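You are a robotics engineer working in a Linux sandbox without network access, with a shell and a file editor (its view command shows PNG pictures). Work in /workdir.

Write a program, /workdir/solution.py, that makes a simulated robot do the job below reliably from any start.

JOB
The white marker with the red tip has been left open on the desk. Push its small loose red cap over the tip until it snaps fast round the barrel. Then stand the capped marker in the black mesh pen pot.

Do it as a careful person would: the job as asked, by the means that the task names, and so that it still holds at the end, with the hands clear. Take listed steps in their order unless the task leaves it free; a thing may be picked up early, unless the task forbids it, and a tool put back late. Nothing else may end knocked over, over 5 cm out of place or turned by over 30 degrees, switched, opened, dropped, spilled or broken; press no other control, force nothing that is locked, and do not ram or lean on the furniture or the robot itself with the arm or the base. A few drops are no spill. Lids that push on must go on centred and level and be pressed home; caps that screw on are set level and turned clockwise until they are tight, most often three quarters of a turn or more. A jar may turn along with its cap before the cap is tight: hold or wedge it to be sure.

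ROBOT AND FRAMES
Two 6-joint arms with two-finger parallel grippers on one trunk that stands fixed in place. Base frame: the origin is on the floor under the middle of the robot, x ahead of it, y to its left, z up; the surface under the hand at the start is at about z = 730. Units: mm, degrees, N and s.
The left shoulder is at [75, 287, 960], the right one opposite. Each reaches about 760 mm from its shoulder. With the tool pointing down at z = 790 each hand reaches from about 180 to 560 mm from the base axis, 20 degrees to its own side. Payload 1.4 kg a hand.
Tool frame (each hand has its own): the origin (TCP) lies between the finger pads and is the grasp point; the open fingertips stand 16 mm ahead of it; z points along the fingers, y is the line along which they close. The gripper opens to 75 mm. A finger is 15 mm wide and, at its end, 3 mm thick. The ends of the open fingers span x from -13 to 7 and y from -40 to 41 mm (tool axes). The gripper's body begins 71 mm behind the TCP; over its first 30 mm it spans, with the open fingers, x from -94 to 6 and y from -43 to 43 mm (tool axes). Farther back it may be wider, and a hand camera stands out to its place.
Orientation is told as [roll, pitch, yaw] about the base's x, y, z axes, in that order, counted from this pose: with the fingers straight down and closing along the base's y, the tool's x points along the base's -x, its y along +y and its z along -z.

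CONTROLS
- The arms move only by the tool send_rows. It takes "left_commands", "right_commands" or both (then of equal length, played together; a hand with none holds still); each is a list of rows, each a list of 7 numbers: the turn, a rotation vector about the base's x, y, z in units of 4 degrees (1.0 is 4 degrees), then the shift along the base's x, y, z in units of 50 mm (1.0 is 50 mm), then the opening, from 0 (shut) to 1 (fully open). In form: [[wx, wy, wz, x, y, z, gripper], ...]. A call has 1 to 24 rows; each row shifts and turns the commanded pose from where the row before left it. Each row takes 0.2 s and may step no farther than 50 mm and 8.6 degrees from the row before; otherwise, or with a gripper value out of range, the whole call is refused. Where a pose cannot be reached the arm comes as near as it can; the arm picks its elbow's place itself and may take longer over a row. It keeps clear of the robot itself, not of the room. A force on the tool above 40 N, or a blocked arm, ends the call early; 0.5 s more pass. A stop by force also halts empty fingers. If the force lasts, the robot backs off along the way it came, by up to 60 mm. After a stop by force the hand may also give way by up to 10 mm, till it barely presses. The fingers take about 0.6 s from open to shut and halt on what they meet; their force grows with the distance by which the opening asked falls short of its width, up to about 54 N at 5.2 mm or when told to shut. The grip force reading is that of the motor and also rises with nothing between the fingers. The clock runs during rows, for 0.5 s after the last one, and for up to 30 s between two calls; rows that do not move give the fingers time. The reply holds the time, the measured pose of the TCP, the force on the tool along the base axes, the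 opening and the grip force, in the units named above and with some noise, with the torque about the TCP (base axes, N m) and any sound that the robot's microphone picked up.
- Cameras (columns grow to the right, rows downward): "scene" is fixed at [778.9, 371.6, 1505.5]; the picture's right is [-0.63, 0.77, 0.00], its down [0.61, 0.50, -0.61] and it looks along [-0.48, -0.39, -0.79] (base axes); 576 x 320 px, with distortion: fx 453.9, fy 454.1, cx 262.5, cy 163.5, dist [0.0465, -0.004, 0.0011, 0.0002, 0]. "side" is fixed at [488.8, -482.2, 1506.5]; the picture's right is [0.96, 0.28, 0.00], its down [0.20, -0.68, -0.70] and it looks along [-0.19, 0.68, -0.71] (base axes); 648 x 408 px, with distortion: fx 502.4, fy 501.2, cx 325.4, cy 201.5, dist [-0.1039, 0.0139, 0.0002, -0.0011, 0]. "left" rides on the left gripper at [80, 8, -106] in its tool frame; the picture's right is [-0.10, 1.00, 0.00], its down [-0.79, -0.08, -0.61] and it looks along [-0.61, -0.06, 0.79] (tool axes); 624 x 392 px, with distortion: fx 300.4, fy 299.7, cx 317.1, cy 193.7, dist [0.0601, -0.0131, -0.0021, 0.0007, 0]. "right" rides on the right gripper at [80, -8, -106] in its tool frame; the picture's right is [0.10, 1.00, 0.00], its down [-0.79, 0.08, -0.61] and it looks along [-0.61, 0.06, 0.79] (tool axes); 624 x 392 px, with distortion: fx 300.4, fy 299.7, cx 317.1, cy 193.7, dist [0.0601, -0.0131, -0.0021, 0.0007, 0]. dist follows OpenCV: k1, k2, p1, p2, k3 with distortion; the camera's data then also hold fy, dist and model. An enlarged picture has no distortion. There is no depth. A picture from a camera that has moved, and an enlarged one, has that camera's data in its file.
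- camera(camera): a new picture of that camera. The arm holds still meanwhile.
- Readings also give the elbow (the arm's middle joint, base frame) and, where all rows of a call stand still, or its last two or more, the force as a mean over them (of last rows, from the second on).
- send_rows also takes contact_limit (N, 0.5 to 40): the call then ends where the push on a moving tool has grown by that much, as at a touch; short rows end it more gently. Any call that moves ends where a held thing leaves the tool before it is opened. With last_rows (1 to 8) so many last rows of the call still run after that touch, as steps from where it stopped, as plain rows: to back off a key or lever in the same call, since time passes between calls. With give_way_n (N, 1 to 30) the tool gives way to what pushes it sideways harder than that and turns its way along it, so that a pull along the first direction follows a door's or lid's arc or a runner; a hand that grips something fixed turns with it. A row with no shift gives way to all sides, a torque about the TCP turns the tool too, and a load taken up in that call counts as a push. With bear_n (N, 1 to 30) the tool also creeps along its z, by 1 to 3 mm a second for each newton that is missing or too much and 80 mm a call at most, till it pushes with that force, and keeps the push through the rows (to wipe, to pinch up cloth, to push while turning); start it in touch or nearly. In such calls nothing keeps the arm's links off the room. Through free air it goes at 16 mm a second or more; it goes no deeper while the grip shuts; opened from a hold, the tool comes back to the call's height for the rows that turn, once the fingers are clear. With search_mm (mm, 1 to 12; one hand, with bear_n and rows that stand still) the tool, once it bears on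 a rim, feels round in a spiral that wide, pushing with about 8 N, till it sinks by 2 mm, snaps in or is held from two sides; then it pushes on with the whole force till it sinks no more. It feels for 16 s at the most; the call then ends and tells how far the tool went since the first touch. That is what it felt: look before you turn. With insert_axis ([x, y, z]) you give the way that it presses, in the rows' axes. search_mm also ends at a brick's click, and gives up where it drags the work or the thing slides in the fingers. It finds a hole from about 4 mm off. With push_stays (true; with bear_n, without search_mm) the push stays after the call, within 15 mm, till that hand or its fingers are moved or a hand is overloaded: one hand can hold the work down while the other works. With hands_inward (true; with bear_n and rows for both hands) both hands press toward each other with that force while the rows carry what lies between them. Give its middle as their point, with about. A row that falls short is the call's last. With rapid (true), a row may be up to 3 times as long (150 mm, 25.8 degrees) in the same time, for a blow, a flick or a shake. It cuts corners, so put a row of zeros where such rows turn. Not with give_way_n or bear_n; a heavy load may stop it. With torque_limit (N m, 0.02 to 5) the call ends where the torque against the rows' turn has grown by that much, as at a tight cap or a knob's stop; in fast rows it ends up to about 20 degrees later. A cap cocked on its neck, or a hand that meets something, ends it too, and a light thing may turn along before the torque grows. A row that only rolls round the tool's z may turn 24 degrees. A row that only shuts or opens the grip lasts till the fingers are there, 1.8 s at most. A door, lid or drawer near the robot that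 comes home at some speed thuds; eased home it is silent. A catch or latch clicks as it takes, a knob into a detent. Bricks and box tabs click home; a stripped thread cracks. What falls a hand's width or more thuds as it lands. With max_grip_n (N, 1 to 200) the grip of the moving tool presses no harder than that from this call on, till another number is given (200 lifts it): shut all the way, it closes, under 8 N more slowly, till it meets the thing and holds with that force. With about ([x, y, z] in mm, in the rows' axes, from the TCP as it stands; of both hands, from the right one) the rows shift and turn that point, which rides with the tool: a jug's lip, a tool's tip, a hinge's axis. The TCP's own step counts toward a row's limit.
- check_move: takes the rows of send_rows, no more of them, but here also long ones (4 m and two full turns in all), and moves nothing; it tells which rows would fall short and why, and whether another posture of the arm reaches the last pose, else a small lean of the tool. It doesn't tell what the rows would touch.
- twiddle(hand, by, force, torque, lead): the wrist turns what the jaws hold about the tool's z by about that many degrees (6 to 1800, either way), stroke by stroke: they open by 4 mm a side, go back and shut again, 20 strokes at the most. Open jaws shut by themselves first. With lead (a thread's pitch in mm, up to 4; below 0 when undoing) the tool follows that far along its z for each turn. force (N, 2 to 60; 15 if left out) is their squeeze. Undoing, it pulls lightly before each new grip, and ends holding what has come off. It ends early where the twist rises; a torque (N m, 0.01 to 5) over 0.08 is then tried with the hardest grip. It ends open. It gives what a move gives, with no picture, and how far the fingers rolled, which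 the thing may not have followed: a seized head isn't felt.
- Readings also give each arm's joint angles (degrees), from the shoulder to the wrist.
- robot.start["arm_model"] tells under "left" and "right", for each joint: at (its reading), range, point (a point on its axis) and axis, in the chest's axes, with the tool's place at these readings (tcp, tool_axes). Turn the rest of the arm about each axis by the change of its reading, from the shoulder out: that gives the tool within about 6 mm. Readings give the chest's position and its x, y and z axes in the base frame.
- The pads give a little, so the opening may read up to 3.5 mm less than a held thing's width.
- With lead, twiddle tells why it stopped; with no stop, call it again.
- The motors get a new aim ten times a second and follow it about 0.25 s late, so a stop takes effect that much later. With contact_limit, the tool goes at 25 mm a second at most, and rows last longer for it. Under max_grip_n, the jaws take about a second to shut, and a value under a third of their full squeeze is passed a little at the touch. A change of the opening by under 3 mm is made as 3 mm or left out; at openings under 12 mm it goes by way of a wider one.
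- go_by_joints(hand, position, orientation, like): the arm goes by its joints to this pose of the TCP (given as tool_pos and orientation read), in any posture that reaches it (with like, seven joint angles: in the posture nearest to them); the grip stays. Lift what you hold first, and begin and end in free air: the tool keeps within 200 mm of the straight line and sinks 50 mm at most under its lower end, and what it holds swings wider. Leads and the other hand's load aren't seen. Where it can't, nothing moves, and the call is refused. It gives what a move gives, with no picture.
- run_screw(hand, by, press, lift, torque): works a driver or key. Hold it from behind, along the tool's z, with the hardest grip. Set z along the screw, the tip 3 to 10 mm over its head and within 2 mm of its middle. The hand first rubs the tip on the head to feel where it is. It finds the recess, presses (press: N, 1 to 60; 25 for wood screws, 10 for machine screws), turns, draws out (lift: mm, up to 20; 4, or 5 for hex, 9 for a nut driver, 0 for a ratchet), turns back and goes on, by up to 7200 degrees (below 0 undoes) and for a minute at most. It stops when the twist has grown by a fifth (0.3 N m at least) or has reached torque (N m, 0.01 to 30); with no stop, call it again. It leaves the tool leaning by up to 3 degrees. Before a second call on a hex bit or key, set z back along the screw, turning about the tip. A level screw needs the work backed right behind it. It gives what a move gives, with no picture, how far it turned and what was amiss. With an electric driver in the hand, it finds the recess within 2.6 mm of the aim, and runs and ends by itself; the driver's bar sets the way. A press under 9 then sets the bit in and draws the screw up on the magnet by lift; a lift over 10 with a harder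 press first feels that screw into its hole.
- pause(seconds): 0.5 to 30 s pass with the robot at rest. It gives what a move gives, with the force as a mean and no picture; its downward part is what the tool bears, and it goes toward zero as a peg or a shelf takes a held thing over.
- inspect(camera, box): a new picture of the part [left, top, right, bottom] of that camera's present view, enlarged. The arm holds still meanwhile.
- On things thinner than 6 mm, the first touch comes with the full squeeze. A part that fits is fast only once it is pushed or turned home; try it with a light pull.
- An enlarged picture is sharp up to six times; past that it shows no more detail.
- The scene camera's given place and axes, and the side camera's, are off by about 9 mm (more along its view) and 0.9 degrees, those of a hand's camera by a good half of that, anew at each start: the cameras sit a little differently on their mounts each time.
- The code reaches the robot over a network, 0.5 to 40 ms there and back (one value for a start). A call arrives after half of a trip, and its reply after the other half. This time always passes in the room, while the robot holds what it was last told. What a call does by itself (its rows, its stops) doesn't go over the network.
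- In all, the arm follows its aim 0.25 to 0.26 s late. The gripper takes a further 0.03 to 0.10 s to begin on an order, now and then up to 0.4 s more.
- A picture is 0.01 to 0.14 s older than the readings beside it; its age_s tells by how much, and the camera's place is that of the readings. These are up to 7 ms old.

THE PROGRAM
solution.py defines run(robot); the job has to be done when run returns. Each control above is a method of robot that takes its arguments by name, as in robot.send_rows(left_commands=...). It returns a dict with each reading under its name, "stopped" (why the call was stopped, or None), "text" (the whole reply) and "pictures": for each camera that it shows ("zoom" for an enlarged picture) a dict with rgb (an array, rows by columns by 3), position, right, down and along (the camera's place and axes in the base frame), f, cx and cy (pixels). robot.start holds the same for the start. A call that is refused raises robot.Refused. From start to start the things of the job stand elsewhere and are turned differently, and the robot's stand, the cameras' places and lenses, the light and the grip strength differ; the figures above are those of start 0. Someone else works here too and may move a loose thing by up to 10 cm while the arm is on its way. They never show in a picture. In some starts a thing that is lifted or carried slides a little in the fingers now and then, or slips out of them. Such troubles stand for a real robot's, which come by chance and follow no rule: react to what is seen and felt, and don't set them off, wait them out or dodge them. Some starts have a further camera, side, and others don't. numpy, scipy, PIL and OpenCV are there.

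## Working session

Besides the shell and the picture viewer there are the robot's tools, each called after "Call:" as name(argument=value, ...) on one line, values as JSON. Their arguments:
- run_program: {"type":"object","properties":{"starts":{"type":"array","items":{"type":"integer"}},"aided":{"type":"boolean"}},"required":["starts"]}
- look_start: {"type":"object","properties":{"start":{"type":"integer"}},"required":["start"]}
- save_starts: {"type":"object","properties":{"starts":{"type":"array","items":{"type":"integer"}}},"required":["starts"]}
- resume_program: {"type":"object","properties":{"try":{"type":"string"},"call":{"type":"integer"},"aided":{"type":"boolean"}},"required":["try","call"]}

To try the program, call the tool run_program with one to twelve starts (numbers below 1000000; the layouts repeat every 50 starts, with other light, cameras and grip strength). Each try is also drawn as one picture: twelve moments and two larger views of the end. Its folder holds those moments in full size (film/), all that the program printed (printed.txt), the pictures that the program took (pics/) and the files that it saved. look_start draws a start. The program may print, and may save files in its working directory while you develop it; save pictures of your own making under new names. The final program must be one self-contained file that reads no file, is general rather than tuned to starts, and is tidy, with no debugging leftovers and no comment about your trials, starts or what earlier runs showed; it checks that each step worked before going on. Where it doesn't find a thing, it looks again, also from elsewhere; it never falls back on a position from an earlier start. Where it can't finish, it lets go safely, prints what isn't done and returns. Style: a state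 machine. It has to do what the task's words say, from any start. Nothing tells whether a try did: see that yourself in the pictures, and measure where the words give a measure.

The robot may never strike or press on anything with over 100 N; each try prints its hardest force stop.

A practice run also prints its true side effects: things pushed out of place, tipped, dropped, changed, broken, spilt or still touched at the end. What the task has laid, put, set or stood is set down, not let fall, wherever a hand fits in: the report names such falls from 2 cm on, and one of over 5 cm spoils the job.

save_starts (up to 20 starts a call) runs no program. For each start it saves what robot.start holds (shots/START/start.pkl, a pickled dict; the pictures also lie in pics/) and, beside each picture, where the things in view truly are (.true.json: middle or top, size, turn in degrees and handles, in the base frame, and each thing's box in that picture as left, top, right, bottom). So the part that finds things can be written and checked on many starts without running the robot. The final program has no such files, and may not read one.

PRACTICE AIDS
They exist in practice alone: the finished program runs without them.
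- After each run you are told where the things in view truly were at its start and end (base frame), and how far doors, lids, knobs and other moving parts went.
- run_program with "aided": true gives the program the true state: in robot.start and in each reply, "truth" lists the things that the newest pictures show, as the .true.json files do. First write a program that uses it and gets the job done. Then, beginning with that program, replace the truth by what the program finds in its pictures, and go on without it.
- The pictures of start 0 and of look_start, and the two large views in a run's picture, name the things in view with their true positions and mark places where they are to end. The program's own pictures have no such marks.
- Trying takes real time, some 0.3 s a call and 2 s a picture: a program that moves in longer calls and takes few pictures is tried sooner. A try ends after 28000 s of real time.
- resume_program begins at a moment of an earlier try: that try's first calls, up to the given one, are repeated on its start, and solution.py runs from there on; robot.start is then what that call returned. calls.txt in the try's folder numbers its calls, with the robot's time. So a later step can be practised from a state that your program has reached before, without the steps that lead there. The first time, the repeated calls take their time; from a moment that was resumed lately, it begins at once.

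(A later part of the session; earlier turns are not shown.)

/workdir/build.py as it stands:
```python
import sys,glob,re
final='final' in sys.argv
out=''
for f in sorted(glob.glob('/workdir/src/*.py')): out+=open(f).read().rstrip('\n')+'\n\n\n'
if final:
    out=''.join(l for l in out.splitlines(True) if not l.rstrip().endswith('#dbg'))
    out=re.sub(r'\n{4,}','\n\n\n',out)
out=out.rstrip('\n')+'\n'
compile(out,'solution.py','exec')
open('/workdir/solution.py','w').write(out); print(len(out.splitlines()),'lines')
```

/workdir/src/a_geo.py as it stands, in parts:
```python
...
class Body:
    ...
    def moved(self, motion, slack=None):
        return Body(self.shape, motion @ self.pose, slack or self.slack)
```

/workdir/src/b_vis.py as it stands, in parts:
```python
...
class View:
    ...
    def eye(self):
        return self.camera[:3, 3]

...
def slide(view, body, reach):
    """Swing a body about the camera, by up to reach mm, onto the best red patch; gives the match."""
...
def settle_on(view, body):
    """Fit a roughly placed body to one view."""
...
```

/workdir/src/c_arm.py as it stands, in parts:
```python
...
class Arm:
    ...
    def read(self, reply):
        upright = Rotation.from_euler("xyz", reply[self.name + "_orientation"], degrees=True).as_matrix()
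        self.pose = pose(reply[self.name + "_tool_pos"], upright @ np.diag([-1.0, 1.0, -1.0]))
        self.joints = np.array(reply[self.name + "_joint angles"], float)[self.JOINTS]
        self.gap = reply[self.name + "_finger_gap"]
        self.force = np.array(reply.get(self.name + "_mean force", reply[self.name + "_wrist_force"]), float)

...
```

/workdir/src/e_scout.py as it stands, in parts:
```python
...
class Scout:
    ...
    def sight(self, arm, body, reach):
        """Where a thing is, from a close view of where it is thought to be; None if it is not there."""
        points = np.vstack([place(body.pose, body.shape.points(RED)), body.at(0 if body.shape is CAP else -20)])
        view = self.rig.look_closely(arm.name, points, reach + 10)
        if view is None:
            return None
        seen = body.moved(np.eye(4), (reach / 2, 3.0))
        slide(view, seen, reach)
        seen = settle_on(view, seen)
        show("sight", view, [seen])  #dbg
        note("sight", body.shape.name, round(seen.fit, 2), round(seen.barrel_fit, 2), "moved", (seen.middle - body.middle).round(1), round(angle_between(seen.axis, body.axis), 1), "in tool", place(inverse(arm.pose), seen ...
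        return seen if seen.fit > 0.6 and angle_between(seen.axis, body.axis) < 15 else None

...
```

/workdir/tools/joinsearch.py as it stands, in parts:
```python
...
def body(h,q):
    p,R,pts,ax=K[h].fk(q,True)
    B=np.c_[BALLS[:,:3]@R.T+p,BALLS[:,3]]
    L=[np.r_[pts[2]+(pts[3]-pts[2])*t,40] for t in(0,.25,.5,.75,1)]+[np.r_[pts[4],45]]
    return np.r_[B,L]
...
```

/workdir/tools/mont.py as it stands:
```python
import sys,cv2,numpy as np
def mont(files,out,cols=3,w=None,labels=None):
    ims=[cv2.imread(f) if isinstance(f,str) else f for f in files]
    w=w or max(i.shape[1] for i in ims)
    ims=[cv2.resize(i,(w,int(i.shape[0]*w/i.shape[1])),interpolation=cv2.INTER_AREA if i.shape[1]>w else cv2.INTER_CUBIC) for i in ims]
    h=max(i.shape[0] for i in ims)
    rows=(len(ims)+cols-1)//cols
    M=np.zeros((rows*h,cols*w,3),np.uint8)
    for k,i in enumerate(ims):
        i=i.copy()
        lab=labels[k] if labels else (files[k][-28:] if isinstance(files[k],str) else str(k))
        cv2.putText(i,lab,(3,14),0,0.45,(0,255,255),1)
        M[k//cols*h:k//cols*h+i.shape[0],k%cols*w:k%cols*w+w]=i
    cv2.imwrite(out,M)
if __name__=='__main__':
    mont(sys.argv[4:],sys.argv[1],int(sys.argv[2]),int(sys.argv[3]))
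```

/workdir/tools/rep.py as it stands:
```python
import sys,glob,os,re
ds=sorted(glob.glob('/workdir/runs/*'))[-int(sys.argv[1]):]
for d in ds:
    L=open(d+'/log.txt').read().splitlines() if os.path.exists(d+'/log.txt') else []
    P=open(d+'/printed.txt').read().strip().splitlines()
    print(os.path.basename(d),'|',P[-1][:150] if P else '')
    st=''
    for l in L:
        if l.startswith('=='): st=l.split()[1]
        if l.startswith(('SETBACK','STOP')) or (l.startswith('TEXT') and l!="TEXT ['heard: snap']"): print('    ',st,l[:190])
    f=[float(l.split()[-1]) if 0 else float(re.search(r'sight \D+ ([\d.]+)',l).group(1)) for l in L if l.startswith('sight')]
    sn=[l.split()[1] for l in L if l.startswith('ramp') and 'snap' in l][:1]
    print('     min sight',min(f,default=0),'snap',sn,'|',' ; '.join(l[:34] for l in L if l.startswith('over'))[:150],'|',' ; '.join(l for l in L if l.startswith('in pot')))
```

```bash
cd /workdir && cat runs/016_start1/log.txt | cut -c1-220
```

```text
== survey 0.0
calib left [ 4.1 -0.4 -2. ] 0.9
calib right [-11.1   0.1   7.5] 0.89
recognise marker [277. -10. 744.] ['1.00/0.44', '0.48/0.00', '0.43/0.01', '0.23/0.00'] [-1.    0.05  0.01]
recognise cap [ 391. -196.  744.] ['0.99/0.00', '0.66/0.00', '0.66/0.00', '0.10/0.00'] [-0.01  0.02  1.  ]
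pot left 0.89 [480. 125. 730.] 0.74 [478. 125. 731.] [0.03 0.   1.  ]
== choose 0.0
== take_cap 0.0
grip 1.0 (array([-0.01, -1.  ,  0.  ]), 20)
sight cap 1.0 0.0 moved [13.9 12.3 -3.5] 2.0 in tool [  8.3 -10.4 161.9] [-0.31 -0.01 -0.95]
sight cap 1.0 0.0 moved [-3.3  1.   1.6] 0.5 in tool [20.8  5.  87.2] [-0.34 -0.01 -0.94]
sight cap 1.0 0.0 moved [-0.7 -1.1  0.4] 0.3 in tool [17.3  0.1 45.4] [-0.34 -0.   -0.94]
sight cap 0.99 0.0 moved [ 0.3 -1.2 -0. ] 0.1 in tool [11.6  0.  28.1] [-0.34  0.   -0.94]
sight cap 0.93 0.0 moved [ 0.3 -0.9  0.5] 0.0 in tool [ 9.2 -0.5 26.7] [-0.34  0.01 -0.94]
gap 16.9 54.8 miss [-0.  -0.4 -1.4] 0.2 F [ 0.14  0.41 -0.29]
sight cap 0.36 0.0 moved [-0.2  0.5 -9.3] 1.7 in tool [12.8 -0.  35.5] [-0.37  0.   -0.93]
== choose 18.3
== take_marker 18.3
grip 1.0 (array([-1.  ,  0.05,  0.01]), 0)
sight marker 1.0 0.57 moved [ -9.1 -18.8  -0.7] 2.1 in tool [  4.5 -22.  133.7] [ 1.    0.02 -0.03]
sight marker 0.0 0.08 moved [0.2 0.6 0.2] 0.1 in tool [ 8.4  0.7 69.2] [ 1. -0. -0.]
SETBACK the marker is no longer where it was seen
== recover 24.3
== choose 27.3
== take_marker 27.3
recognise marker [333. -29. 744.] ['1.00/0.63', '0.44/0.00', '0.42/0.00', '0.38/0.03'] [-1.    0.04 -0.  ]
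grip 1.0 (array([-1.  ,  0.04, -0.  ]), 10)
sight marker 1.0 0.6 moved [1.8 1.3 2.1] 0.4 in tool [ -3.9   3.9 133.9] [ 0.99  0.   -0.16]
sight marker 0.96 0.44 moved [0.3 3.1 1. ] 0.3 in tool [16.5  8.7 80.5] [ 0.98 -0.01 -0.2 ]
sight marker 0.97 0.4 moved [-1.6  0.3  0.7] 0.9 in tool [15.7 -1.3 27.5] [ 0.98 -0.   -0.18]
sight marker 0.98 0.61 moved [-0.2  0.1 -0.1] 0.8 in tool [15.9 -0.4  7.8] [ 0.98  0.   -0.18]
gap 17.1 55.2 miss [ 0.  -0.4 -0.2] 0.7 F [-2.6   2.    1.34]
sight marker 0.97 0.42 moved [-0.8  0.   1.2] 0.9 in tool [17.1  0.   6.8] [ 0.98  0.   -0.2 ]
== choose 41.5
== line_up 41.5
meeting 0.89 [439. -96. 900.] (array([-0.61, -0.35,  0.71]), array([30., 56., 57., 50., 50., 81.]), array([ 30.,  -1., 140., -16., 107.,  57.]), 31)
joint [-1.3 -3.  68.1] 5.0 0.96 1.0 load [ 8.9  0.  27.3] [-0.34   0.002 -0.94 ]
bring 44 [ 0.9 -0.2 43.8] [-0.7  1.8  1.8] [-0.9  0.1  1.1]
  single [ 0.7  1.4 43.8] 1.5 0.99 1.0 own 0.96 [17.1  0.1  6.8]
joint [-2.9  1.1 45.9] 3.7 0.91 0.93 load [ 9.1 -0.  27. ] [-0.343  0.002 -0.939]
bring 37 [ 0.3  0.3 36.7] [-1.1 -0.6 -2.2] [-1.   0.3  0.9]
  single [ 1.1  0.6 36.3] 0.5 0.95 1.0 own 0.94 [17.1  0.1  6.8]
joint [ 0.5  0.5 36.8] 0.4 0.97 0.93 load [ 9.1 -0.  27.1] [-0.349  0.003 -0.937]
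== slide_on 63.7
bring 25 [-0.  -2.1 26.2] [-5.  -3.9  0. ] [-0.8 -0.7  1.7]
bring 12 [-0.8 -0.7 13.3] [-3.5 -1.5  0.2] [-0.4 -0.4  0.9]
bring 0 [-0.9 -0.3  0.7] [-3.8 -2.4  1.4] [-1.2  0.   1.6]
== press_home 67.7
ramp 7.0 [-2.   0.6 -3.4] moved [[-0.5, -2.3, 3.2], [-1.5, -0.9, -0.7]] [0.9, 0.6] F [-5.4, 8.3] 
ramp 10.0 [-1.8  0.3 -5. ] moved [[-0.6, -2.7, 4.4], [-1.3, -1.4, -1.2]] [1.0, 0.8] F [-9.1, 11.0] 
TEXT ['heard: snap']
ramp 13.0 [-1.8  0.2 -7.2] moved [[-1.1, -2.8, 5.6], [-1.7, -1.6, -2.2]] [1.3, 1.0] F [-9.7, 13.3] snap
ramp 0.0 [-0.8  0.  -0.7] moved [[-2.0, -1.5, -0.3], [-1.6, -0.5, -1.5]] [0.8, 0.9] F [1.3, 2.6] snap
ramp -3.0 [ 0.1 -1.   1.8] moved [[-2.2, -0.8, -2.7], [-0.9, -0.8, -1.6]] [0.8, 0.9] F [3.6, -0.6] snap
ramp 0.0 [-0.4 -0.6 -0.4] moved [[-1.8, -1.5, -0.9], [-1.0, -1.0, -1.9]] [0.9, 1.0] F [0.5, 1.8] snap
== let_go_cap 77.1
== choose 79.7
== turn_round 79.7
sight capped marker 0.85 0.33 moved [-0.  -0.1 -0.5] 1.8 in tool [17.  -0.   7.8] [ 0.97  0.01 -0.23]
laying 1.0 [-0.94 -0.34  0.  ]
laid [ 2.4 -2.1  4.6] [ 1.4 -0.8  2.3]
== choose 96.6
== take_capped 96.6
grip 1.0 (array([0.94, 0.35, 0.  ]), -20)
sight capped marker 0.83 0.65 moved [ 0.6 -0.4 -1.5] 1.0 in tool [-17.5   4.5 134.6] [-0.95 -0.02 -0.31]
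sight capped marker 0.79 0.64 moved [-0.6  0.4  0.7] 1.7 in tool [-3.7 -3.7 83.4] [-0.95 -0.   -0.32]
sight capped marker 0.73 0.56 moved [-2.1 -0.3 -3.3] 3.0 in tool [11.  -1.1 38.9] [-0.92  0.01 -0.39]
sight capped marker 0.86 0.15 moved [ 1.3  0.6 -1.1] 2.6 in tool [23.   1.2 21. ] [-0.92  0.01 -0.38]
gap 17.9 54.4 miss [1.3 1.2 1.9] 2.7 F [-1.07  0.72  3.98]
sight capped marker 1.0 0.84 moved [1.8 0.3 2.6] 2.8 in tool [25.2  0.3 18.3] [-0.94 -0.   -0.34]
== choose 120.4
== carry_to_pot 120.4
standing 1.0 [ 23.  22. 145. -56.  90.   0.] [0. 0. 1.]
sight capped marker 1.0 0.65 moved [-0.1 -0.  -0.1] 0.6 in tool [25.4  0.3 18. ] [-0.94 -0.   -0.33]
pot right 0.52 [490.  78. 766.] 0.2 [486.  62. 772.] [-0.01  0.05  1.  ]
pot right 0.46 [492. 160. 730.] 0.75 [487. 137. 738.] [ 0.01 -0.    1.  ]
over 0.87 0.63 0.65 rear [ -3.2 -12.  127.4] axis [-0.01  0.    1.  ] [0.01 0.   1.  ] skew [9. 2. 3.]
over 0.87 0.35 0.49 rear [  1.7   0.1 115.2] axis [-0.    0.01  1.  ] [0.01 0.01 1.  ] skew [10.  2.  4.]
== lower 137.8
low [-1.2  0.4  5.3] [0.7 0.1 2.8]
low [-0.3  0.1  2.6] [-0.5  0.   1.8]
low [ 1.4 -1.1  2.2] [0.6 0.1 4.2]
== check_pot 149.7
in pot left 0.96 [ 3. -3.  1.] 3
```

View /workdir/runs/016_start1/film.png

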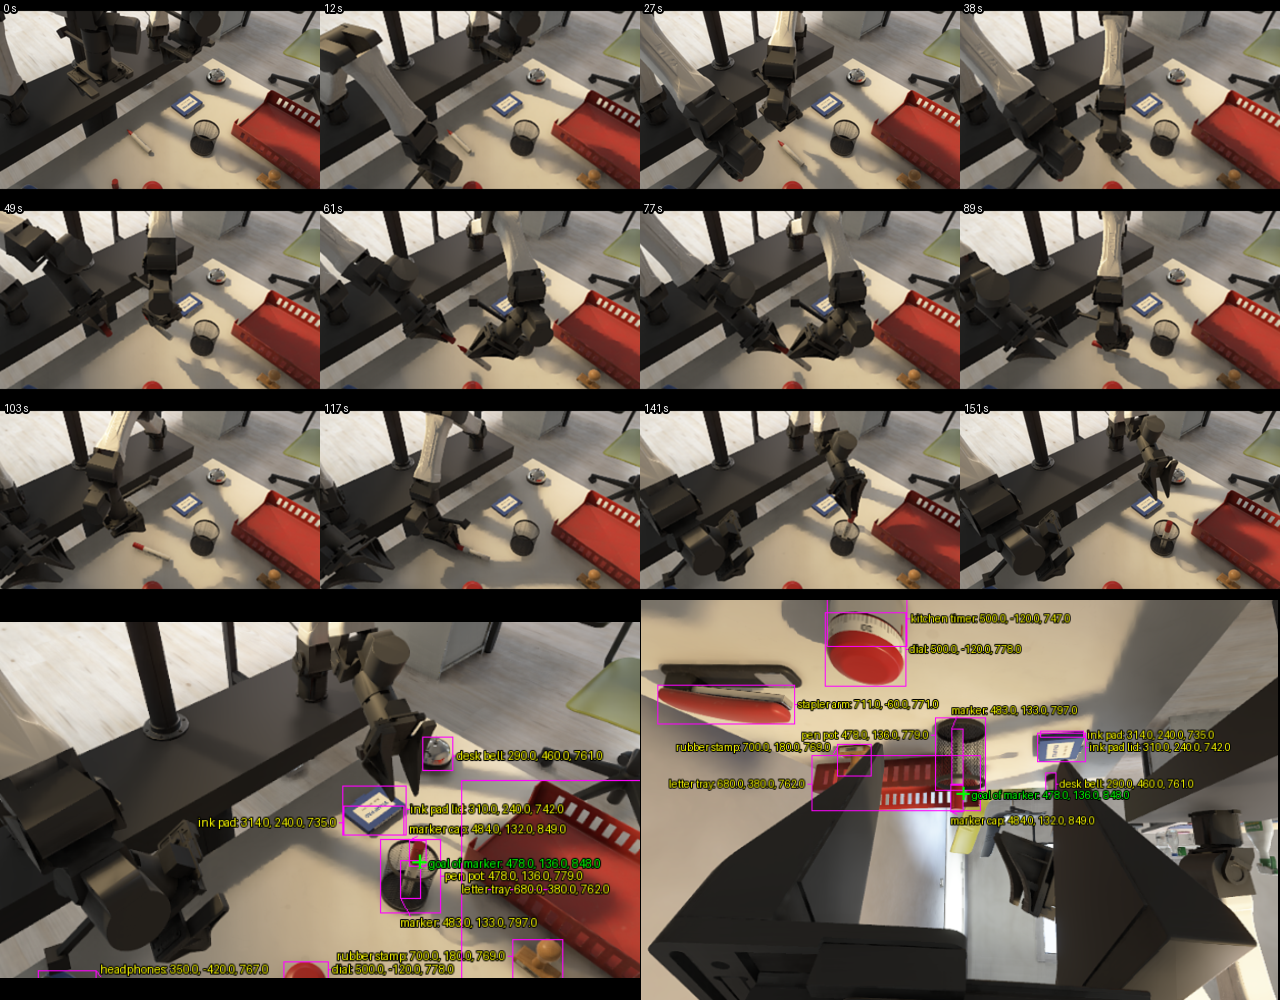

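```bash
cd /workdir && ls runs/016_start1/*.jpg | xargs -n1 basename | tr '\n' ' '; cd runs/016_start1; python3 ../../tools/mont.py /workdir/viz/m.png 3 520 v008*.jpg v009*.jpg $(ls v*over.jpg) $(ls v*pot.jpg | tail -3)
```

```text
v001_search.jpg v002_search.jpg v003_pot.jpg v004_sight.jpg v005_sight.jpg v006_sight.jpg v007_sight.jpg v008_sight.jpg v009_sight.jpg v010_sight.jpg v011_sight.jpg v012_search.jpg v013_sight.jpg v014_sight.jpg v015_sight.jpg v016_sight.jpg v017_sight.jpg v018_joint.jpg v019_joint.jpg v020_joint.jpg v021_joint.jpg v022_joint.jpg v023_sight.jpg v024_sight.jpg v025_sight.jpg v026_sight.jpg v027_sight.jpg v028_sight.jpg v029_sight.jpg v030_pot.jpg v031_pot.jpg v032_over.jpg v033_over.jpg v034_inpot.jpg 
```

View /workdir/viz/m.png

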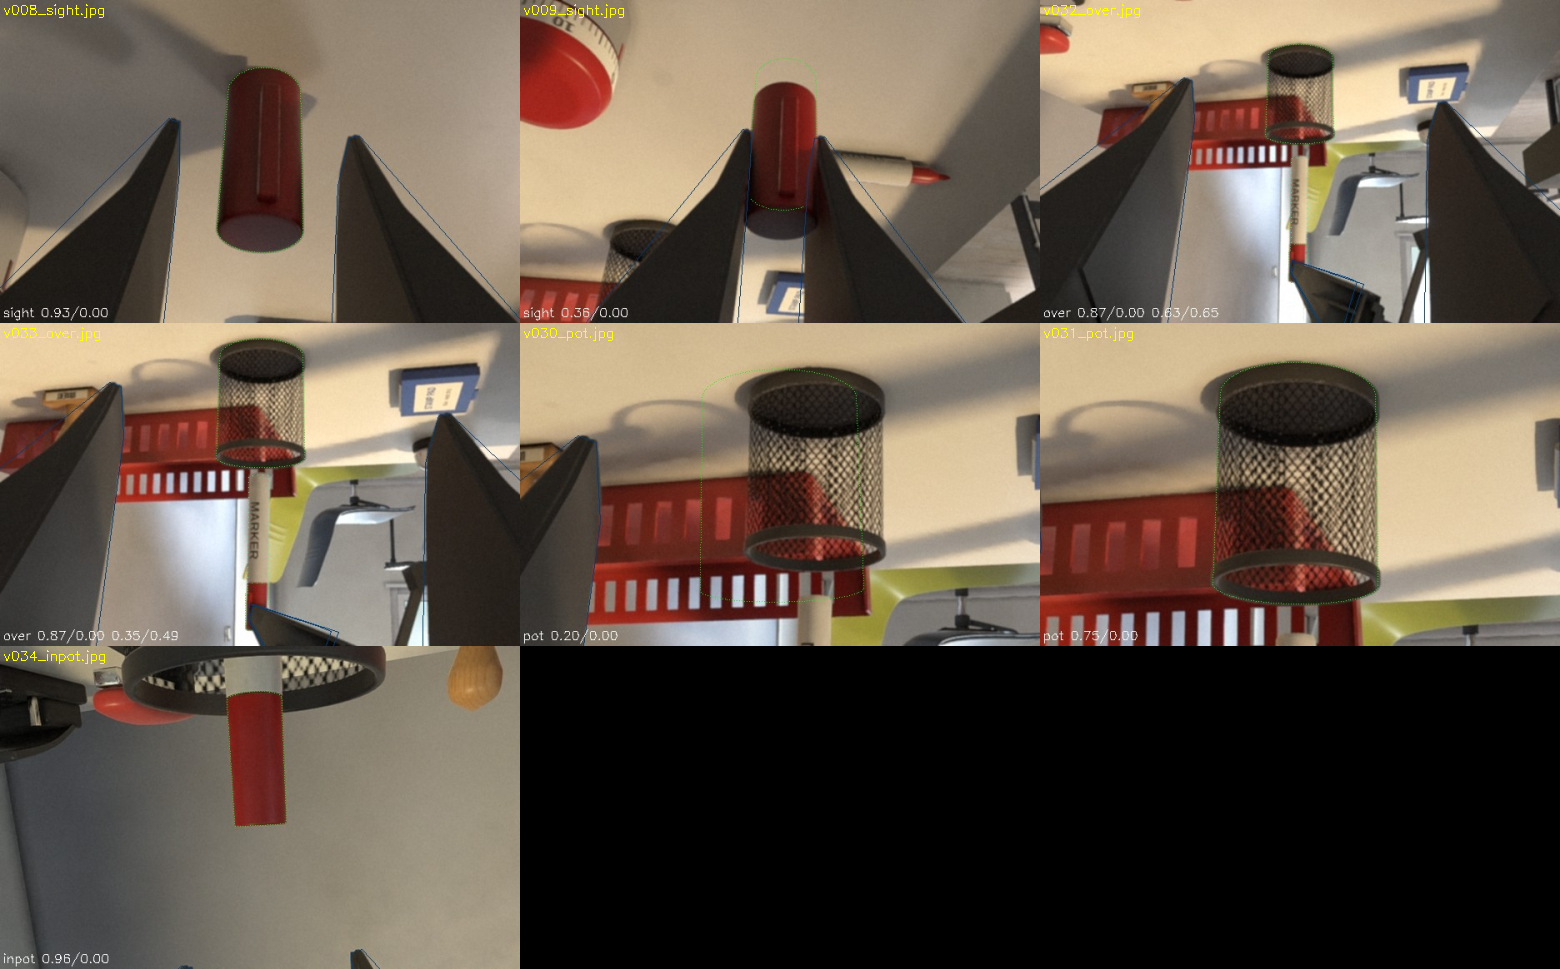

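```bash
cd /workdir && python3 - <<'E'
p='src/e_scout.py'; s=open(p).read()
s=s.replace('''        seen = body.moved(np.eye(4), (reach / 2, 3.0))
        slide(view, seen, reach)
        seen = settle_on(view, seen)
''','''        guess, slid = (body.moved(np.eye(4), (reach / 2, 3.0)) for _ in range(2))
        slide(view, slid, reach)
        seen = max(settle_on(view, guess), settle_on(view, slid), key=lambda fitted: fitted.fit)
''')
open(p,'w').write(s)
E
python3 build.py
```

```text
1438 lines
```

Call:
run_program(starts=[2,3,4,5,6,7,8,9], aided=true)

```text
start 2: the program ran to its end; ended at 182 s after 166 calls; force stops 0; side effects: none; picture: runs/017_start2/film.png
truly, at the start (base frame, mm): marker middle [417.0, 29.0, 739.0], turned -90.0 degrees; pen pot middle [630.0, 76.0, 779.0], turned 121.0 degrees; desk bell middle [390.0, 510.0, 761.0], turned -90.0 degrees; ink pad lid middle [410.0, 290.0, 742.0], turned to -0.0 degrees (shut 0.0, open 170.0); marker cap middle [500.0, -132.0, 750.0], turned -90.0 degrees; ink pad middle [414.0, 290.0, 735.0], turned -90.0 degrees; headphones middle [450.0, -370.0, 767.0], turned -70.0 degrees; dial middle [600.0, -70.0, 778.0], turned to 0.0 degrees (shut 0.0, open 355.0); kitchen timer middle [600.0, -70.0, 747.0], turned -90.0 degrees
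truly, at the end (base frame, mm): marker middle [631.0, 75.0, 797.0], turned 66.0 degrees; pen pot middle [630.0, 76.0, 779.0], turned 121.0 degrees; marker cap middle [631.0, 74.0, 849.0], turned -75.0 degrees; dial middle [600.0, -70.0, 778.0], turned to 0.0 degrees (shut 0.0, open 355.0); kitchen timer middle [600.0, -70.0, 747.0], turned -90.0 degrees; ink pad lid middle [410.0, 290.0, 742.0], turned to -0.0 degrees (shut 0.0, open 170.0); ink pad middle [414.0, 290.0, 735.0], turned -90.0 degrees; stapler arm middle [811.0, -10.0, 771.0], turned to -0.0 degrees (shut 0.0, open 9.0); rubber stamp middle [800.0, 230.0, 769.0], turned 0.0 degrees; stapler middle [810.0, -10.0, 746.0], turned -10.0 degrees; pencil middle [630.0, -250.0, 734.0], turned -80.0 degrees; headphones middle [450.0, -370.0, 767.0], turned -70.0 degrees; eraser middle [610.0, -330.0, 736.0], turned -65.0 degrees; hole punch lever middle [830.0, -191.0, 788.0], turned to -0.0 degrees (shut 0.0, open 16.0)
truly, parts that move: ink pad lid turns from 0 (shut) to 170 (open) degrees: -0 at the start, -0 to -0 on the way, -0 at the end; dial turns from 0 (shut) to 355 (open) degrees: 0 at the start, 0 to 0 on the way, 0 at the end; hole punch lever turns from 0 (shut) to 16 (open) degrees: -0 at the start, -0 to -0 on the way, -0 at the end; stapler arm turns from 0 (shut) to 9 (open) degrees: -0 at the start, -0 to -0 on the way, -0 at the end
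Done: the capped marker stands in the pot.

start 3: the program ran to its end; ended at 158 s after 147 calls; force stops 0; side effects: none; picture: runs/017_start3/film.png
truly, at the start (base frame, mm): marker middle [416.0, -21.0, 739.0], turned -90.0 degrees; pen pot middle [553.0, 8.0, 779.0], turned 108.0 degrees; marker cap middle [500.0, -182.0, 750.0], turned -90.0 degrees; ink pad lid middle [410.0, 240.0, 742.0], turned to -0.0 degrees (shut 0.0, open 170.0); ink pad middle [414.0, 240.0, 735.0], turned -90.0 degrees; dial middle [600.0, -120.0, 778.0], turned to 0.0 degrees (shut 0.0, open 355.0); headphones middle [450.0, -420.0, 767.0], turned -70.0 degrees; kitchen timer middle [600.0, -120.0, 747.0], turned -90.0 degrees
truly, at the end (base frame, mm): marker middle [558.0, 10.0, 797.0], turned 34.0 degrees; pen pot middle [553.0, 8.0, 779.0], turned 108.0 degrees; marker cap middle [559.0, 11.0, 849.0], turned 10.0 degrees; dial middle [600.0, -120.0, 778.0], turned to 0.0 degrees (shut 0.0, open 355.0); kitchen timer middle [600.0, -120.0, 747.0], turned -90.0 degrees; ink pad lid middle [410.0, 240.0, 742.0], turned to -0.0 degrees (shut 0.0, open 170.0); ink pad middle [414.0, 240.0, 735.0], turned -90.0 degrees; pencil middle [630.0, -300.0, 734.0], turned -80.0 degrees; headphones middle [450.0, -420.0, 767.0], turned -70.0 degrees; eraser middle [610.0, -380.0, 736.0], turned -65.0 degrees; rubber stamp middle [800.0, 180.0, 769.0], turned 0.0 degrees; stapler arm middle [811.0, -60.0, 771.0], turned to -0.0 degrees (shut 0.0, open 9.0); stapler middle [810.0, -60.0, 746.0], turned -10.0 degrees; hole punch lever middle [830.0, -241.0, 788.0], turned to -0.0 degrees (shut 0.0, open 16.0); desk bell middle [390.0, 460.0, 761.0], turned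 -90.0 degrees
truly, parts that move: ink pad lid turns from 0 (shut) to 170 (open) degrees: -0 at the start, -0 to -0 on the way, -0 at the end; dial turns from 0 (shut) to 355 (open) degrees: 0 at the start, 0 to 0 on the way, 0 at the end; stapler arm turns from 0 (shut) to 9 (open) degrees: -0 at the start, -0 to -0 on the way, -0 at the end; hole punch lever turns from 0 (shut) to 16 (open) degrees: -0 at the start, -0 to -0 on the way, -0 at the end
Done: the capped marker stands in the pot.

start 4: the program ran to its end; ended at 196 s after 212 calls; force stops 0; side effects: none; picture: runs/017_start4/film.png
truly, at the start (base frame, mm): marker middle [367.0, 29.0, 739.0], turned -90.0 degrees; pen pot middle [621.0, 153.0, 779.0], turned 91.0 degrees; marker cap middle [450.0, -132.0, 750.0], turned -90.0 degrees; ink pad lid middle [360.0, 290.0, 742.0], turned to -0.0 degrees (shut 0.0, open 170.0); ink pad middle [364.0, 290.0, 735.0], turned -90.0 degrees; dial middle [550.0, -70.0, 778.0], turned to 0.0 degrees (shut 0.0, open 355.0); kitchen timer middle [550.0, -70.0, 747.0], turned -90.0 degrees; headphones middle [400.0, -370.0, 767.0], turned -70.0 degrees
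truly, at the end (base frame, mm): marker middle [635.0, 146.0, 797.0], turned 40.0 degrees; pen pot middle [621.0, 153.0, 779.0], turned 91.0 degrees; marker cap middle [652.0, 140.0, 845.0], turned -14.0 degrees; pencil middle [580.0, -250.0, 734.0], turned -80.0 degrees; dial middle [550.0, -70.0, 778.0], turned to 0.0 degrees (shut 0.0, open 355.0); eraser middle [560.0, -330.0, 736.0], turned -65.0 degrees; headphones middle [400.0, -370.0, 767.0], turned -70.0 degrees; kitchen timer middle [550.0, -70.0, 747.0], turned -90.0 degrees; rubber stamp middle [750.0, 230.0, 769.0], turned 0.0 degrees; ink pad lid middle [360.0, 290.0, 742.0], turned to -0.0 degrees (shut 0.0, open 170.0); ink pad middle [364.0, 290.0, 735.0], turned -90.0 degrees; calculator middle [670.0, -400.0, 740.0], turned -98.0 degrees; stapler arm middle [761.0, -10.0, 771.0], turned to -0.0 degrees (shut 0.0, open 9.0); hole punch lever middle [780.0, -191.0, 788.0], turned to -0.0 degrees (shut 0.0, open 16.0); stapler middle [760.0, -10.0, 746.0], turned -10.0 degrees; hole punch middle [790.0, -190.0, 749.0], turned -85.0 degrees
truly, parts that move: ink pad lid turns from 0 (shut) to 170 (open) degrees: -0 at the start, -0 to -0 on the way, -0 at the end; dial turns from 0 (shut) to 355 (open) degrees: 0 at the start, 0 to 0 on the way, 0 at the end; hole punch lever turns from 0 (shut) to 16 (open) degrees: -0 at the start, -0 to -0 on the way, -0 at the end; stapler arm turns from 0 (shut) to 9 (open) degrees: -0 at the start, -0 to -0 on the way, -0 at the end
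Done: the capped marker stands in the pot.

start 5: the program ran to its end; ended at 178 s after 179 calls; force stops 0; side effects: none; picture: runs/017_start5/film.png
truly, at the start (base frame, mm): marker middle [367.0, 29.0, 739.0], turned -90.0 degrees; pen pot middle [499.0, 55.0, 779.0], turned -72.0 degrees; marker cap middle [450.0, -132.0, 750.0], turned -90.0 degrees; headphones middle [400.0, -370.0, 767.0], turned -70.0 degrees; dial middle [550.0, -70.0, 778.0], turned to 0.0 degrees (shut 0.0, open 355.0); ink pad lid middle [360.0, 290.0, 742.0], turned to -0.0 degrees (shut 0.0, open 170.0); ink pad middle [364.0, 290.0, 735.0], turned -90.0 degrees; kitchen timer middle [550.0, -70.0, 747.0], turned -90.0 degrees; pencil middle [580.0, -250.0, 734.0], turned -80.0 degrees; eraser middle [560.0, -330.0, 736.0], turned -65.0 degrees
truly, at the end (base frame, mm): marker middle [505.0, 52.0, 797.0], turned 63.0 degrees; pen pot middle [499.0, 55.0, 779.0], turned -72.0 degrees; marker cap middle [506.0, 51.0, 849.0], turned -72.0 degrees; dial middle [550.0, -70.0, 778.0], turned to 0.0 degrees (shut 0.0, open 355.0); kitchen timer middle [550.0, -70.0, 747.0], turned -90.0 degrees; ink pad lid middle [360.0, 290.0, 742.0], turned to -0.0 degrees (shut 0.0, open 170.0); ink pad middle [364.0, 290.0, 735.0], turned -90.0 degrees; stapler arm middle [761.0, -10.0, 771.0], turned to -0.0 degrees (shut 0.0, open 9.0); headphones middle [400.0, -370.0, 767.0], turned -70.0 degrees; rubber stamp middle [750.0, 230.0, 769.0], turned 0.0 degrees; pencil middle [580.0, -250.0, 734.0], turned -80.0 degrees; stapler middle [760.0, -10.0, 746.0], turned -10.0 degrees; eraser middle [560.0, -330.0, 736.0], turned -65.0 degrees
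truly, parts that move: dial turns from 0 (shut) to 355 (open) degrees: 0 at the start, 0 to 0 on the way, 0 at the end; ink pad lid turns from 0 (shut) to 170 (open) degrees: -0 at the start, -0 to -0 on the way, -0 at the end; stapler arm turns from 0 (shut) to 9 (open) degrees: -0 at the start, -0 to -0 on the way, -0 at the end; hole punch lever turns from 0 (shut) to 16 (open) degrees: -0 at the start, -0 to -0 on the way, -0 at the end
Done: the capped marker stands in the pot.

start 6: the program ran to its end; ended at 318 s after 296 calls; force stops 0; side effects: none; picture: runs/017_start6/film.png
truly, at the start (base frame, mm): marker middle [366.0, -21.0, 739.0], turned -90.0 degrees; pen pot middle [626.0, 30.0, 779.0], turned 176.0 degrees; marker cap middle [450.0, -182.0, 750.0], turned -90.0 degrees; ink pad lid middle [360.0, 240.0, 742.0], turned to -0.0 degrees (shut 0.0, open 170.0); dial middle [550.0, -120.0, 778.0], turned to 0.0 degrees (shut 0.0, open 355.0); ink pad middle [364.0, 240.0, 735.0], turned -90.0 degrees; kitchen timer middle [550.0, -120.0, 747.0], turned -90.0 degrees; headphones middle [400.0, -420.0, 767.0], turned -70.0 degrees; pencil middle [580.0, -300.0, 734.0], turned -80.0 degrees; eraser middle [560.0, -380.0, 736.0], turned -65.0 degrees
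truly, at the end (base frame, mm): marker middle [374.0, -26.0, 739.0], turned -90.0 degrees; pen pot middle [626.0, 30.0, 779.0], turned 176.0 degrees; marker cap middle [449.0, -181.0, 750.0], turned -88.0 degrees; dial middle [550.0, -120.0, 778.0], turned to 0.0 degrees (shut 0.0, open 355.0); kitchen timer middle [550.0, -120.0, 747.0], turned -90.0 degrees; pencil middle [580.0, -300.0, 734.0], turned -80.0 degrees; eraser middle [560.0, -380.0, 736.0], turned -65.0 degrees; headphones middle [400.0, -420.0, 767.0], turned -70.0 degrees; ink pad lid middle [360.0, 240.0, 742.0], turned to -0.0 degrees (shut 0.0, open 170.0); ink pad middle [364.0, 240.0, 735.0], turned -90.0 degrees; hole punch lever middle [780.0, -241.0, 788.0], turned to -0.0 degrees (shut 0.0, open 16.0); calculator middle [670.0, -450.0, 740.0], turned -98.0 degrees; stapler arm middle [761.0, -60.0, 771.0], turned to -0.0 degrees (shut 0.0, open 9.0); hole punch middle [790.0, -240.0, 749.0], turned -85.0 degrees; stapler middle [760.0, -60.0, 746.0], turned -10.0 degrees; loan card middle [500.0, -600.0, 730.0], turned -90.0 degrees
truly, parts that move: ink pad lid turns from 0 (shut) to 170 (open) degrees: -0 at the start, -0 to -0 on the way, -0 at the end; dial turns from 0 (shut) to 355 (open) degrees: 0 at the start, 0 to 0 on the way, 0 at the end; hole punch lever turns from 0 (shut) to 16 (open) degrees: -0 at the start, -0 to -0 on the way, -0 at the end; stapler arm turns from 0 (shut) to 9 (open) degrees: -0 at the start, -0 to -0 on the way, -0 at the end
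Not done: the cap is not on the marker, and the marker does not stand in the pot (the tip and the cap were not seen together).

start 7: the program ran to its end; ended at 184 s after 166 calls; force stops 0; side effects: none; picture: runs/017_start7/film.png
truly, at the start (base frame, mm): marker middle [366.0, -21.0, 739.0], turned -90.0 degrees; pen pot middle [614.0, 88.0, 779.0], turned 69.0 degrees; marker cap middle [450.0, -182.0, 750.0], turned -90.0 degrees; ink pad lid middle [360.0, 240.0, 742.0], turned to -0.0 degrees (shut 0.0, open 170.0); ink pad middle [364.0, 240.0, 735.0], turned -90.0 degrees; dial middle [550.0, -120.0, 778.0], turned to 0.0 degrees (shut 0.0, open 355.0); kitchen timer middle [550.0, -120.0, 747.0], turned -90.0 degrees; headphones middle [400.0, -420.0, 767.0], turned -70.0 degrees; pencil middle [580.0, -300.0, 734.0], turned -80.0 degrees
truly, at the end (base frame, mm): marker middle [619.0, 91.0, 797.0], turned 40.0 degrees; pen pot middle [614.0, 88.0, 779.0], turned 69.0 degrees; marker cap middle [620.0, 89.0, 849.0], turned -63.0 degrees; dial middle [550.0, -120.0, 778.0], turned to 0.0 degrees (shut 0.0, open 355.0); kitchen timer middle [550.0, -120.0, 747.0], turned -90.0 degrees; stapler arm middle [761.0, -60.0, 771.0], turned to -0.0 degrees (shut 0.0, open 9.0); stapler middle [760.0, -60.0, 746.0], turned -10.0 degrees; rubber stamp middle [750.0, 180.0, 769.0], turned 0.0 degrees; ink pad lid middle [360.0, 240.0, 742.0], turned to -0.0 degrees (shut 0.0, open 170.0); ink pad middle [364.0, 240.0, 735.0], turned -90.0 degrees; pencil middle [580.0, -300.0, 734.0], turned -80.0 degrees; hole punch lever middle [780.0, -241.0, 788.0], turned to -0.0 degrees (shut 0.0, open 16.0); hole punch middle [790.0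, -240.0, 749.0], turned -85.0 degrees; eraser middle [560.0, -380.0, 736.0], turned -65.0 degrees; letter tray middle [730.0, 380.0, 762.0], turned -90.0 degrees; desk bell middle [340.0, 460.0, 761.0], turned -90.0 degrees
truly, parts that move: ink pad lid turns from 0 (shut) to 170 (open) degrees: -0 at the start, -0 to -0 on the way, -0 at the end; dial turns from 0 (shut) to 355 (open) degrees: 0 at the start, 0 to 0 on the way, 0 at the end; hole punch lever turns from 0 (shut) to 16 (open) degrees: -0 at the start, -0 to -0 on the way, -0 at the end; stapler arm turns from 0 (shut) to 9 (open) degrees: -0 at the start, -0 to -0 on the way, -0 at the end
Done: the capped marker stands in the pot.

start 8: the program ran to its end; ended at 165 s after 136 calls; force stops 0; side effects: none; picture: runs/017_start8/film.png
truly, at the start (base frame, mm): marker middle [417.0, 29.0, 739.0], turned -90.0 degrees; pen pot middle [649.0, 217.0, 779.0], turned 71.0 degrees; ink pad lid middle [410.0, 290.0, 742.0], turned to -0.0 degrees (shut 0.0, open 170.0); ink pad middle [414.0, 290.0, 735.0], turned -90.0 degrees; marker cap middle [500.0, -132.0, 750.0], turned -90.0 degrees; dial middle [600.0, -70.0, 778.0], turned to 0.0 degrees (shut 0.0, open 355.0); headphones middle [450.0, -370.0, 767.0], turned -70.0 degrees; kitchen timer middle [600.0, -70.0, 747.0], turned -90.0 degrees
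truly, at the end (base frame, mm): marker middle [666.0, 216.0, 797.0], turned 84.0 degrees; pen pot middle [649.0, 217.0, 779.0], turned 71.0 degrees; marker cap middle [682.0, 211.0, 846.0], turned -51.0 degrees; dial middle [600.0, -70.0, 778.0], turned to 0.0 degrees (shut 0.0, open 355.0); kitchen timer middle [600.0, -70.0, 747.0], turned -90.0 degrees; ink pad lid middle [410.0, 290.0, 742.0], turned to -0.0 degrees (shut 0.0, open 170.0); ink pad middle [414.0, 290.0, 735.0], turned -90.0 degrees; rubber stamp middle [800.0, 230.0, 769.0], turned 0.0 degrees; stapler arm middle [811.0, -10.0, 771.0], turned to -0.0 degrees (shut 0.0, open 9.0); pencil middle [630.0, -250.0, 734.0], turned -80.0 degrees; letter tray middle [780.0, 430.0, 762.0], turned -90.0 degrees; stapler middle [810.0, -10.0, 746.0], turned -10.0 degrees; desk bell middle [390.0, 510.0, 761.0], turned -90.0 degrees; hole punch lever middle [830.0, -191.0, 788.0], turned to -0.0 degrees (shut 0.0, open 16.0); eraser middle [610.0, -330.0, 736.0], turned -65.0 degrees; hole punch middle [840.0, -190.0, 749.0], turned -85.0 degrees
truly, parts that move: ink pad lid turns from 0 (shut) to 170 (open) degrees: -0 at the start, -0 to -0 on the way, -0 at the end; dial turns from 0 (shut) to 355 (open) degrees: 0 at the start, 0 to 0 on the way, 0 at the end; hole punch lever turns from 0 (shut) to 16 (open) degrees: -0 at the start, -0 to -0 on the way, -0 at the end; stapler arm turns from 0 (shut) to 9 (open) degrees: -0 at the start, -0 to -0 on the way, -0 at the end
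Done: the capped marker stands in the pot.

start 9: the program ran to its end; ended at 184 s after 183 calls; force stops 0; side effects: none; picture: runs/017_start9/film.png
truly, at the start (base frame, mm): marker middle [317.0, 79.0, 739.0], turned -90.0 degrees; pen pot middle [645.0, 193.0, 779.0], turned -110.0 degrees; marker cap middle [400.0, -82.0, 750.0], turned -90.0 degrees; dial middle [500.0, -20.0, 778.0], turned to 0.0 degrees (shut 0.0, open 355.0); ink pad lid middle [310.0, 340.0, 742.0], turned to -0.0 degrees (shut 0.0, open 170.0); ink pad middle [314.0, 340.0, 735.0], turned -90.0 degrees; kitchen timer middle [500.0, -20.0, 747.0], turned -90.0 degrees; headphones middle [350.0, -320.0, 767.0], turned -70.0 degrees; pencil middle [530.0, -200.0, 734.0], turned -80.0 degrees; eraser middle [510.0, -280.0, 736.0], turned -65.0 degrees
truly, at the end (base frame, mm): marker middle [658.0, 199.0, 797.0], turned -177.0 degrees; pen pot middle [645.0, 193.0, 779.0], turned -110.0 degrees; marker cap middle [659.0, 201.0, 849.0], turned 52.0 degrees; dial middle [500.0, -20.0, 778.0], turned to 0.0 degrees (shut 0.0, open 355.0); kitchen timer middle [500.0, -20.0, 747.0], turned -90.0 degrees; rubber stamp middle [700.0, 280.0, 769.0], turned 0.0 degrees; stapler arm middle [711.0, 40.0, 771.0], turned to -0.0 degrees (shut 0.0, open 9.0); pencil middle [530.0, -200.0, 734.0], turned -80.0 degrees; stapler middle [710.0, 40.0, 746.0], turned -10.0 degrees; hole punch lever middle [730.0, -141.0, 788.0], turned to -0.0 degrees (shut 0.0, open 16.0); hole punch middle [740.0, -140.0, 749.0], turned -85.0 degrees; ink pad lid middle [310.0, 340.0, 742.0], turned to -0.0 degrees (shut 0.0, open 170.0); ink pad middle [314.0, 340.0, 735.0], turned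 -90.0 degrees; letter tray middle [680.0, 480.0, 762.0], turned -90.0 degrees; eraser middle [510.0, -280.0, 736.0], turned -65.0 degrees; headphones middle [350.0, -320.0, 767.0], turned -70.0 degrees
truly, parts that move: dial turns from 0 (shut) to 355 (open) degrees: 0 at the start, 0 to 0 on the way, 0 at the end; ink pad lid turns from 0 (shut) to 170 (open) degrees: -0 at the start, -0 to -0 on the way, -0 at the end; hole punch lever turns from 0 (shut) to 16 (open) degrees: -0 at the start, -0 to -0 on the way, -0 at the end; stapler arm turns from 0 (shut) to 9 (open) degrees: -0 at the start, -0 to -0 on the way, -0 at the end
Done: the capped marker stands in the pot.
```

```bash
cd /workdir && python3 tools/rep.py 8
```

```text
017_start2 | Done: the capped marker stands in the pot.
     carry_to_pot SETBACK the marker was not seen over the pot
     carry_to_pot SETBACK the marker was not seen over the pot
     carry_to_pot SETBACK the marker was not seen over the pot
     min sight 0.7 snap ['13.0'] | over 0.84 0.4 0.26 rear [-14.6  -4 ; over 0.93 0.21 0.21 rear [ -9.3    ; over 0.52 0.29 0.42 rear [-36.7 -2 ; over 0.93 0.08 0.85 rear [ -7.   - ; ov | in pot left 0.0 [0. 0. 0.] 4 ; in pot right 0.63 [-69. -21.  45.] 7 ; in pot scene 0.92 [-34.  -4. -11.] 3
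017_start3 | Done: the capped marker stands in the pot.
     carry_to_pot SETBACK the pot is no longer where it was seen
     min sight 0.87 snap ['13.0'] | over 0.98 0.42 0.58 rear [ -6.3  - ; over 0.85 0.21 0.67 rear [  0.1  - | in pot left 0.95 [  4.  -2. -12.] 5
017_start4 | Done: the capped marker stands in the pot.
     carry_to_pot SETBACK the marker was not seen over the pot
     carry_to_pot SETBACK the marker was not seen over the pot
     carry_to_pot SETBACK the pot is no longer where it was seen
     carry_to_pot SETBACK the pot is no longer where it was seen
     carry_to_pot SETBACK the marker was not seen over the pot
     carry_to_pot SETBACK the pot is no longer where it was seen
     min sight 0.9 snap ['10.0'] | over 0.63 0.2 0.41 rear [-34.7 -15 ; over 0.47 0.19 0.32 rear [-27.3  - ; over 0.91 0.17 0.2 rear [ -8.4  -4 ; over 0.68 0.78 0.54 rear [-14.4    ; ov | in pot left 0.0 [ 0. 19. -2.] 15 ; in pot right 0.78 [57. 42.  8.] 35
017_start5 | Done: the capped marker stands in the pot.
     take_cap SETBACK the cap is no longer where it was seen
     take_cap SETBACK the cap is no longer where it was seen
     carry_to_pot SETBACK the marker was not seen over the pot
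     carry_to_pot SETBACK the marker was not seen over the pot
     carry_to_pot SETBACK the pot is no longer where it was seen
     carry_to_pot SETBACK the pot is no longer where it was seen
     min sight 0.19 snap ['10.0'] | over 0.48 0.43 0.26 rear [-15.9    ; over 0.95 0.32 0.35 rear [-15.   - ; over 0.96 0.88 0.85 rear [ -6.6  - ; over 0.9 1.0 0.89 rear [  3.4  -1. | in pot left 0.61 [ 8. -5.  3.] 2
017_start6 | Not done: the cap is not on the marker, and the marker does not stand in the pot (the tip and the cap were not seen together).
     line_up SETBACK the tip and the cap were not seen together
     line_up SETBACK the tip and the cap were not seen together
     line_up SETBACK the tip and the cap were not seen together
     line_up SETBACK the tip and the cap were not seen together
     line_up SETBACK the tip and the cap were not seen together
     line_up SETBACK the tip and the cap were not seen together
     line_up SETBACK the tip and the cap were not seen together
     line_up SETBACK the tip and the cap were not seen together
     line_up SETBACK the tip and the cap were not seen together
     line_up SETBACK the tip and the cap were not seen together
     line_up SETBACK the tip and the cap were not seen together
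     line_up SETBACK the tip and the cap were not seen together
     line_up SETBACK the tip and the cap were not seen together
     line_up SETBACK the tip and the cap were not seen together
     line_up SETBACK the tip and the cap were not seen together
     min sight 0.93 snap [] |  | 
017_start7 | Done: the capped marker stands in the pot.
     take_marker SETBACK the marker is no longer where it was seen
     line_up SETBACK the tip and the cap were not seen together
     carry_to_pot SETBACK the pot is no longer where it was seen
     min sight 0.0 snap ['10.0'] | over 0.93 0.54 0.68 rear [ -1.4  - ; over 0.87 0.61 0.6 rear [  1.4   2 | in pot left 0.37 [ 2. -2.  1.] 1 ; in pot right 0.4 [ -8. -18.  15.] 13 ; in pot scene 0.86 [-10. -12.  -0.] 0
017_start8 | Done: the capped marker stands in the pot.
     carry_to_pot SETBACK something holds the left hand up
     min sight 0.83 snap ['13.0'] | over 0.88 0.58 0.43 rear [  1.4 -1 ; over 0.9 0.62 0.66 rear [ -5.3 -16 ; over 0.89 0.96 0.57 rear [ -7.     | in pot left 1.0 [24. -8.  5.] 15
017_start9 | Done: the capped marker stands in the pot.
     take_capped STOP stopped in row 7 (left hand): the held thing left the tool; the commanded pose is now the measured one
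     take_capped SETBACK the capped marker slipped out of the fingers
     take_capped SETBACK the left arm fell short of its aim
     min sight 0.88 snap ['10.0'] | over 0.9 0.38 1.0 rear [-21.5   2. ; over 0.87 0.74 0.98 rear [  3.4    | in pot left 0.89 [-22.   4.   0.] 8
```

```bash
cd /workdir/runs/017_start6; grep -n -E "^(joint|  single|meeting|calib|bring)" log.txt | cut -c1-200 | head -14; python3 ../../tools/mont.py /workdir/viz/m.png 3 520 $(ls v*joint.jpg | head -6) $(ls ../017_start7/v*joint.jpg | head -3);  grep -n -E "^(joint|  single|meeting|calib)" ../017_start7/log.txt | cut -c1-200 | head -8
```

```text
2:calib left [ 9.6 -5.6 -6.2] 0.99
3:calib right [  2.5  -3.4 -12.9] 0.95
29:meeting 0.77 [420. -27. 880.] (array([-0.22, -0.84,  0.5 ]), array([ 26.,  44.,  77.,  57.,  62., 101.]), array([ 20.,  15., 137., -28.,  63.,  68.]), 49)
30:joint [ 5.5 -9.2 68. ] 4.5 0.8 0.76 load [ 8.7  0.2 28.8] [-0.345 -0.004 -0.939]
31:bring 44 [-0.1 -0.7 44.2] [ 3.2  0.4 -1.1] [-0.6  0.   1. ]
32:  single [ 0.1 -1.2 42.9] 1.4 0.69 0.77 own 0.92 [16.1  0.1  8.3]
33:joint [-1.  -1.2 45. ] 1.0 0.52 0.09 load [ 8.6  0.1 28.5] [-0.339 -0.009 -0.941]
38:meeting 1.0 [430. -82. 900.] (array([-0.5 , -0.5 ,  0.71]), array([28., 46., 81., 31., 45., 94.]), array([ 26.,  -1., 139., -13.,  93.,  55.]), 48)
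39:joint [  0.6 -14.8  54.2] 7.7 0.85 0.94 load [ 8.   0.  29.1] [-0.335 -0.006 -0.942]
40:bring 44 [-0.8  1.  43.4] [3.9 0.9 0.6] [-0.3  0.7  2.6]
41:  single [-1.9  0.5 40.5] 0.8 0.76 1.0 own 0.92 [16.3  0.1  8. ]
42:joint [-4.9  0.7 41.9] 3.2 0.75 0.12 load [ 8.2  0.1 28.9] [-0.336 -0.005 -0.942]
47:meeting 0.73 [430. -82. 900.] (array([-0.71, -0.  ,  0.71]), array([26., 71., 43., 58., 25., 58.]), array([ 46.,   7., 129.,   2., 139.,  69.]), 49)
48:joint [ 8.  -3.1 53.4] 6.8 0.73 0.98 load [ 8.   0.1 29.3] [-0.334 -0.005 -0.942]
2:calib left [ 7.9  1.4 -4.7] 1.0
3:calib right [ 5.9  2.7 -3.2] 0.91
38:meeting 0.93 [408.  30. 880.] (array([-0.22, -0.84,  0.5 ]), array([20., 34., 92., 51., 63., 97.]), array([ 30.,  20., 136., -39.,  68.,  58.]), 48)
39:joint [ 8.8  5.8 54. ] 3.0 0.29 0.98 load [ 9.5  0.1 28.1] [-0.334 -0.001 -0.943]
44:meeting 0.99 [418. -25. 900.] (array([-0.5 , -0.5 ,  0.71]), array([23., 52., 66., 62., 45., 74.]), array([ 37.,   4., 133.,  -7., 103.,  72.]), 48)
45:joint [ 1.4 11.4 74.8] 2.1 0.93 1.0 load [ 9.6  0.1 28.1] [-0.336 -0.    -0.942]
47:  single [-0.5  0.1 43.5] 0.4 0.85 0.92 own 0.92 [15.4  0.2  8.5]
48:joint [-0.9 -0.  43.7] 1.5 0.86 0.89 load [10.   0.  27.8] [-0.354  0.003 -0.935]
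```

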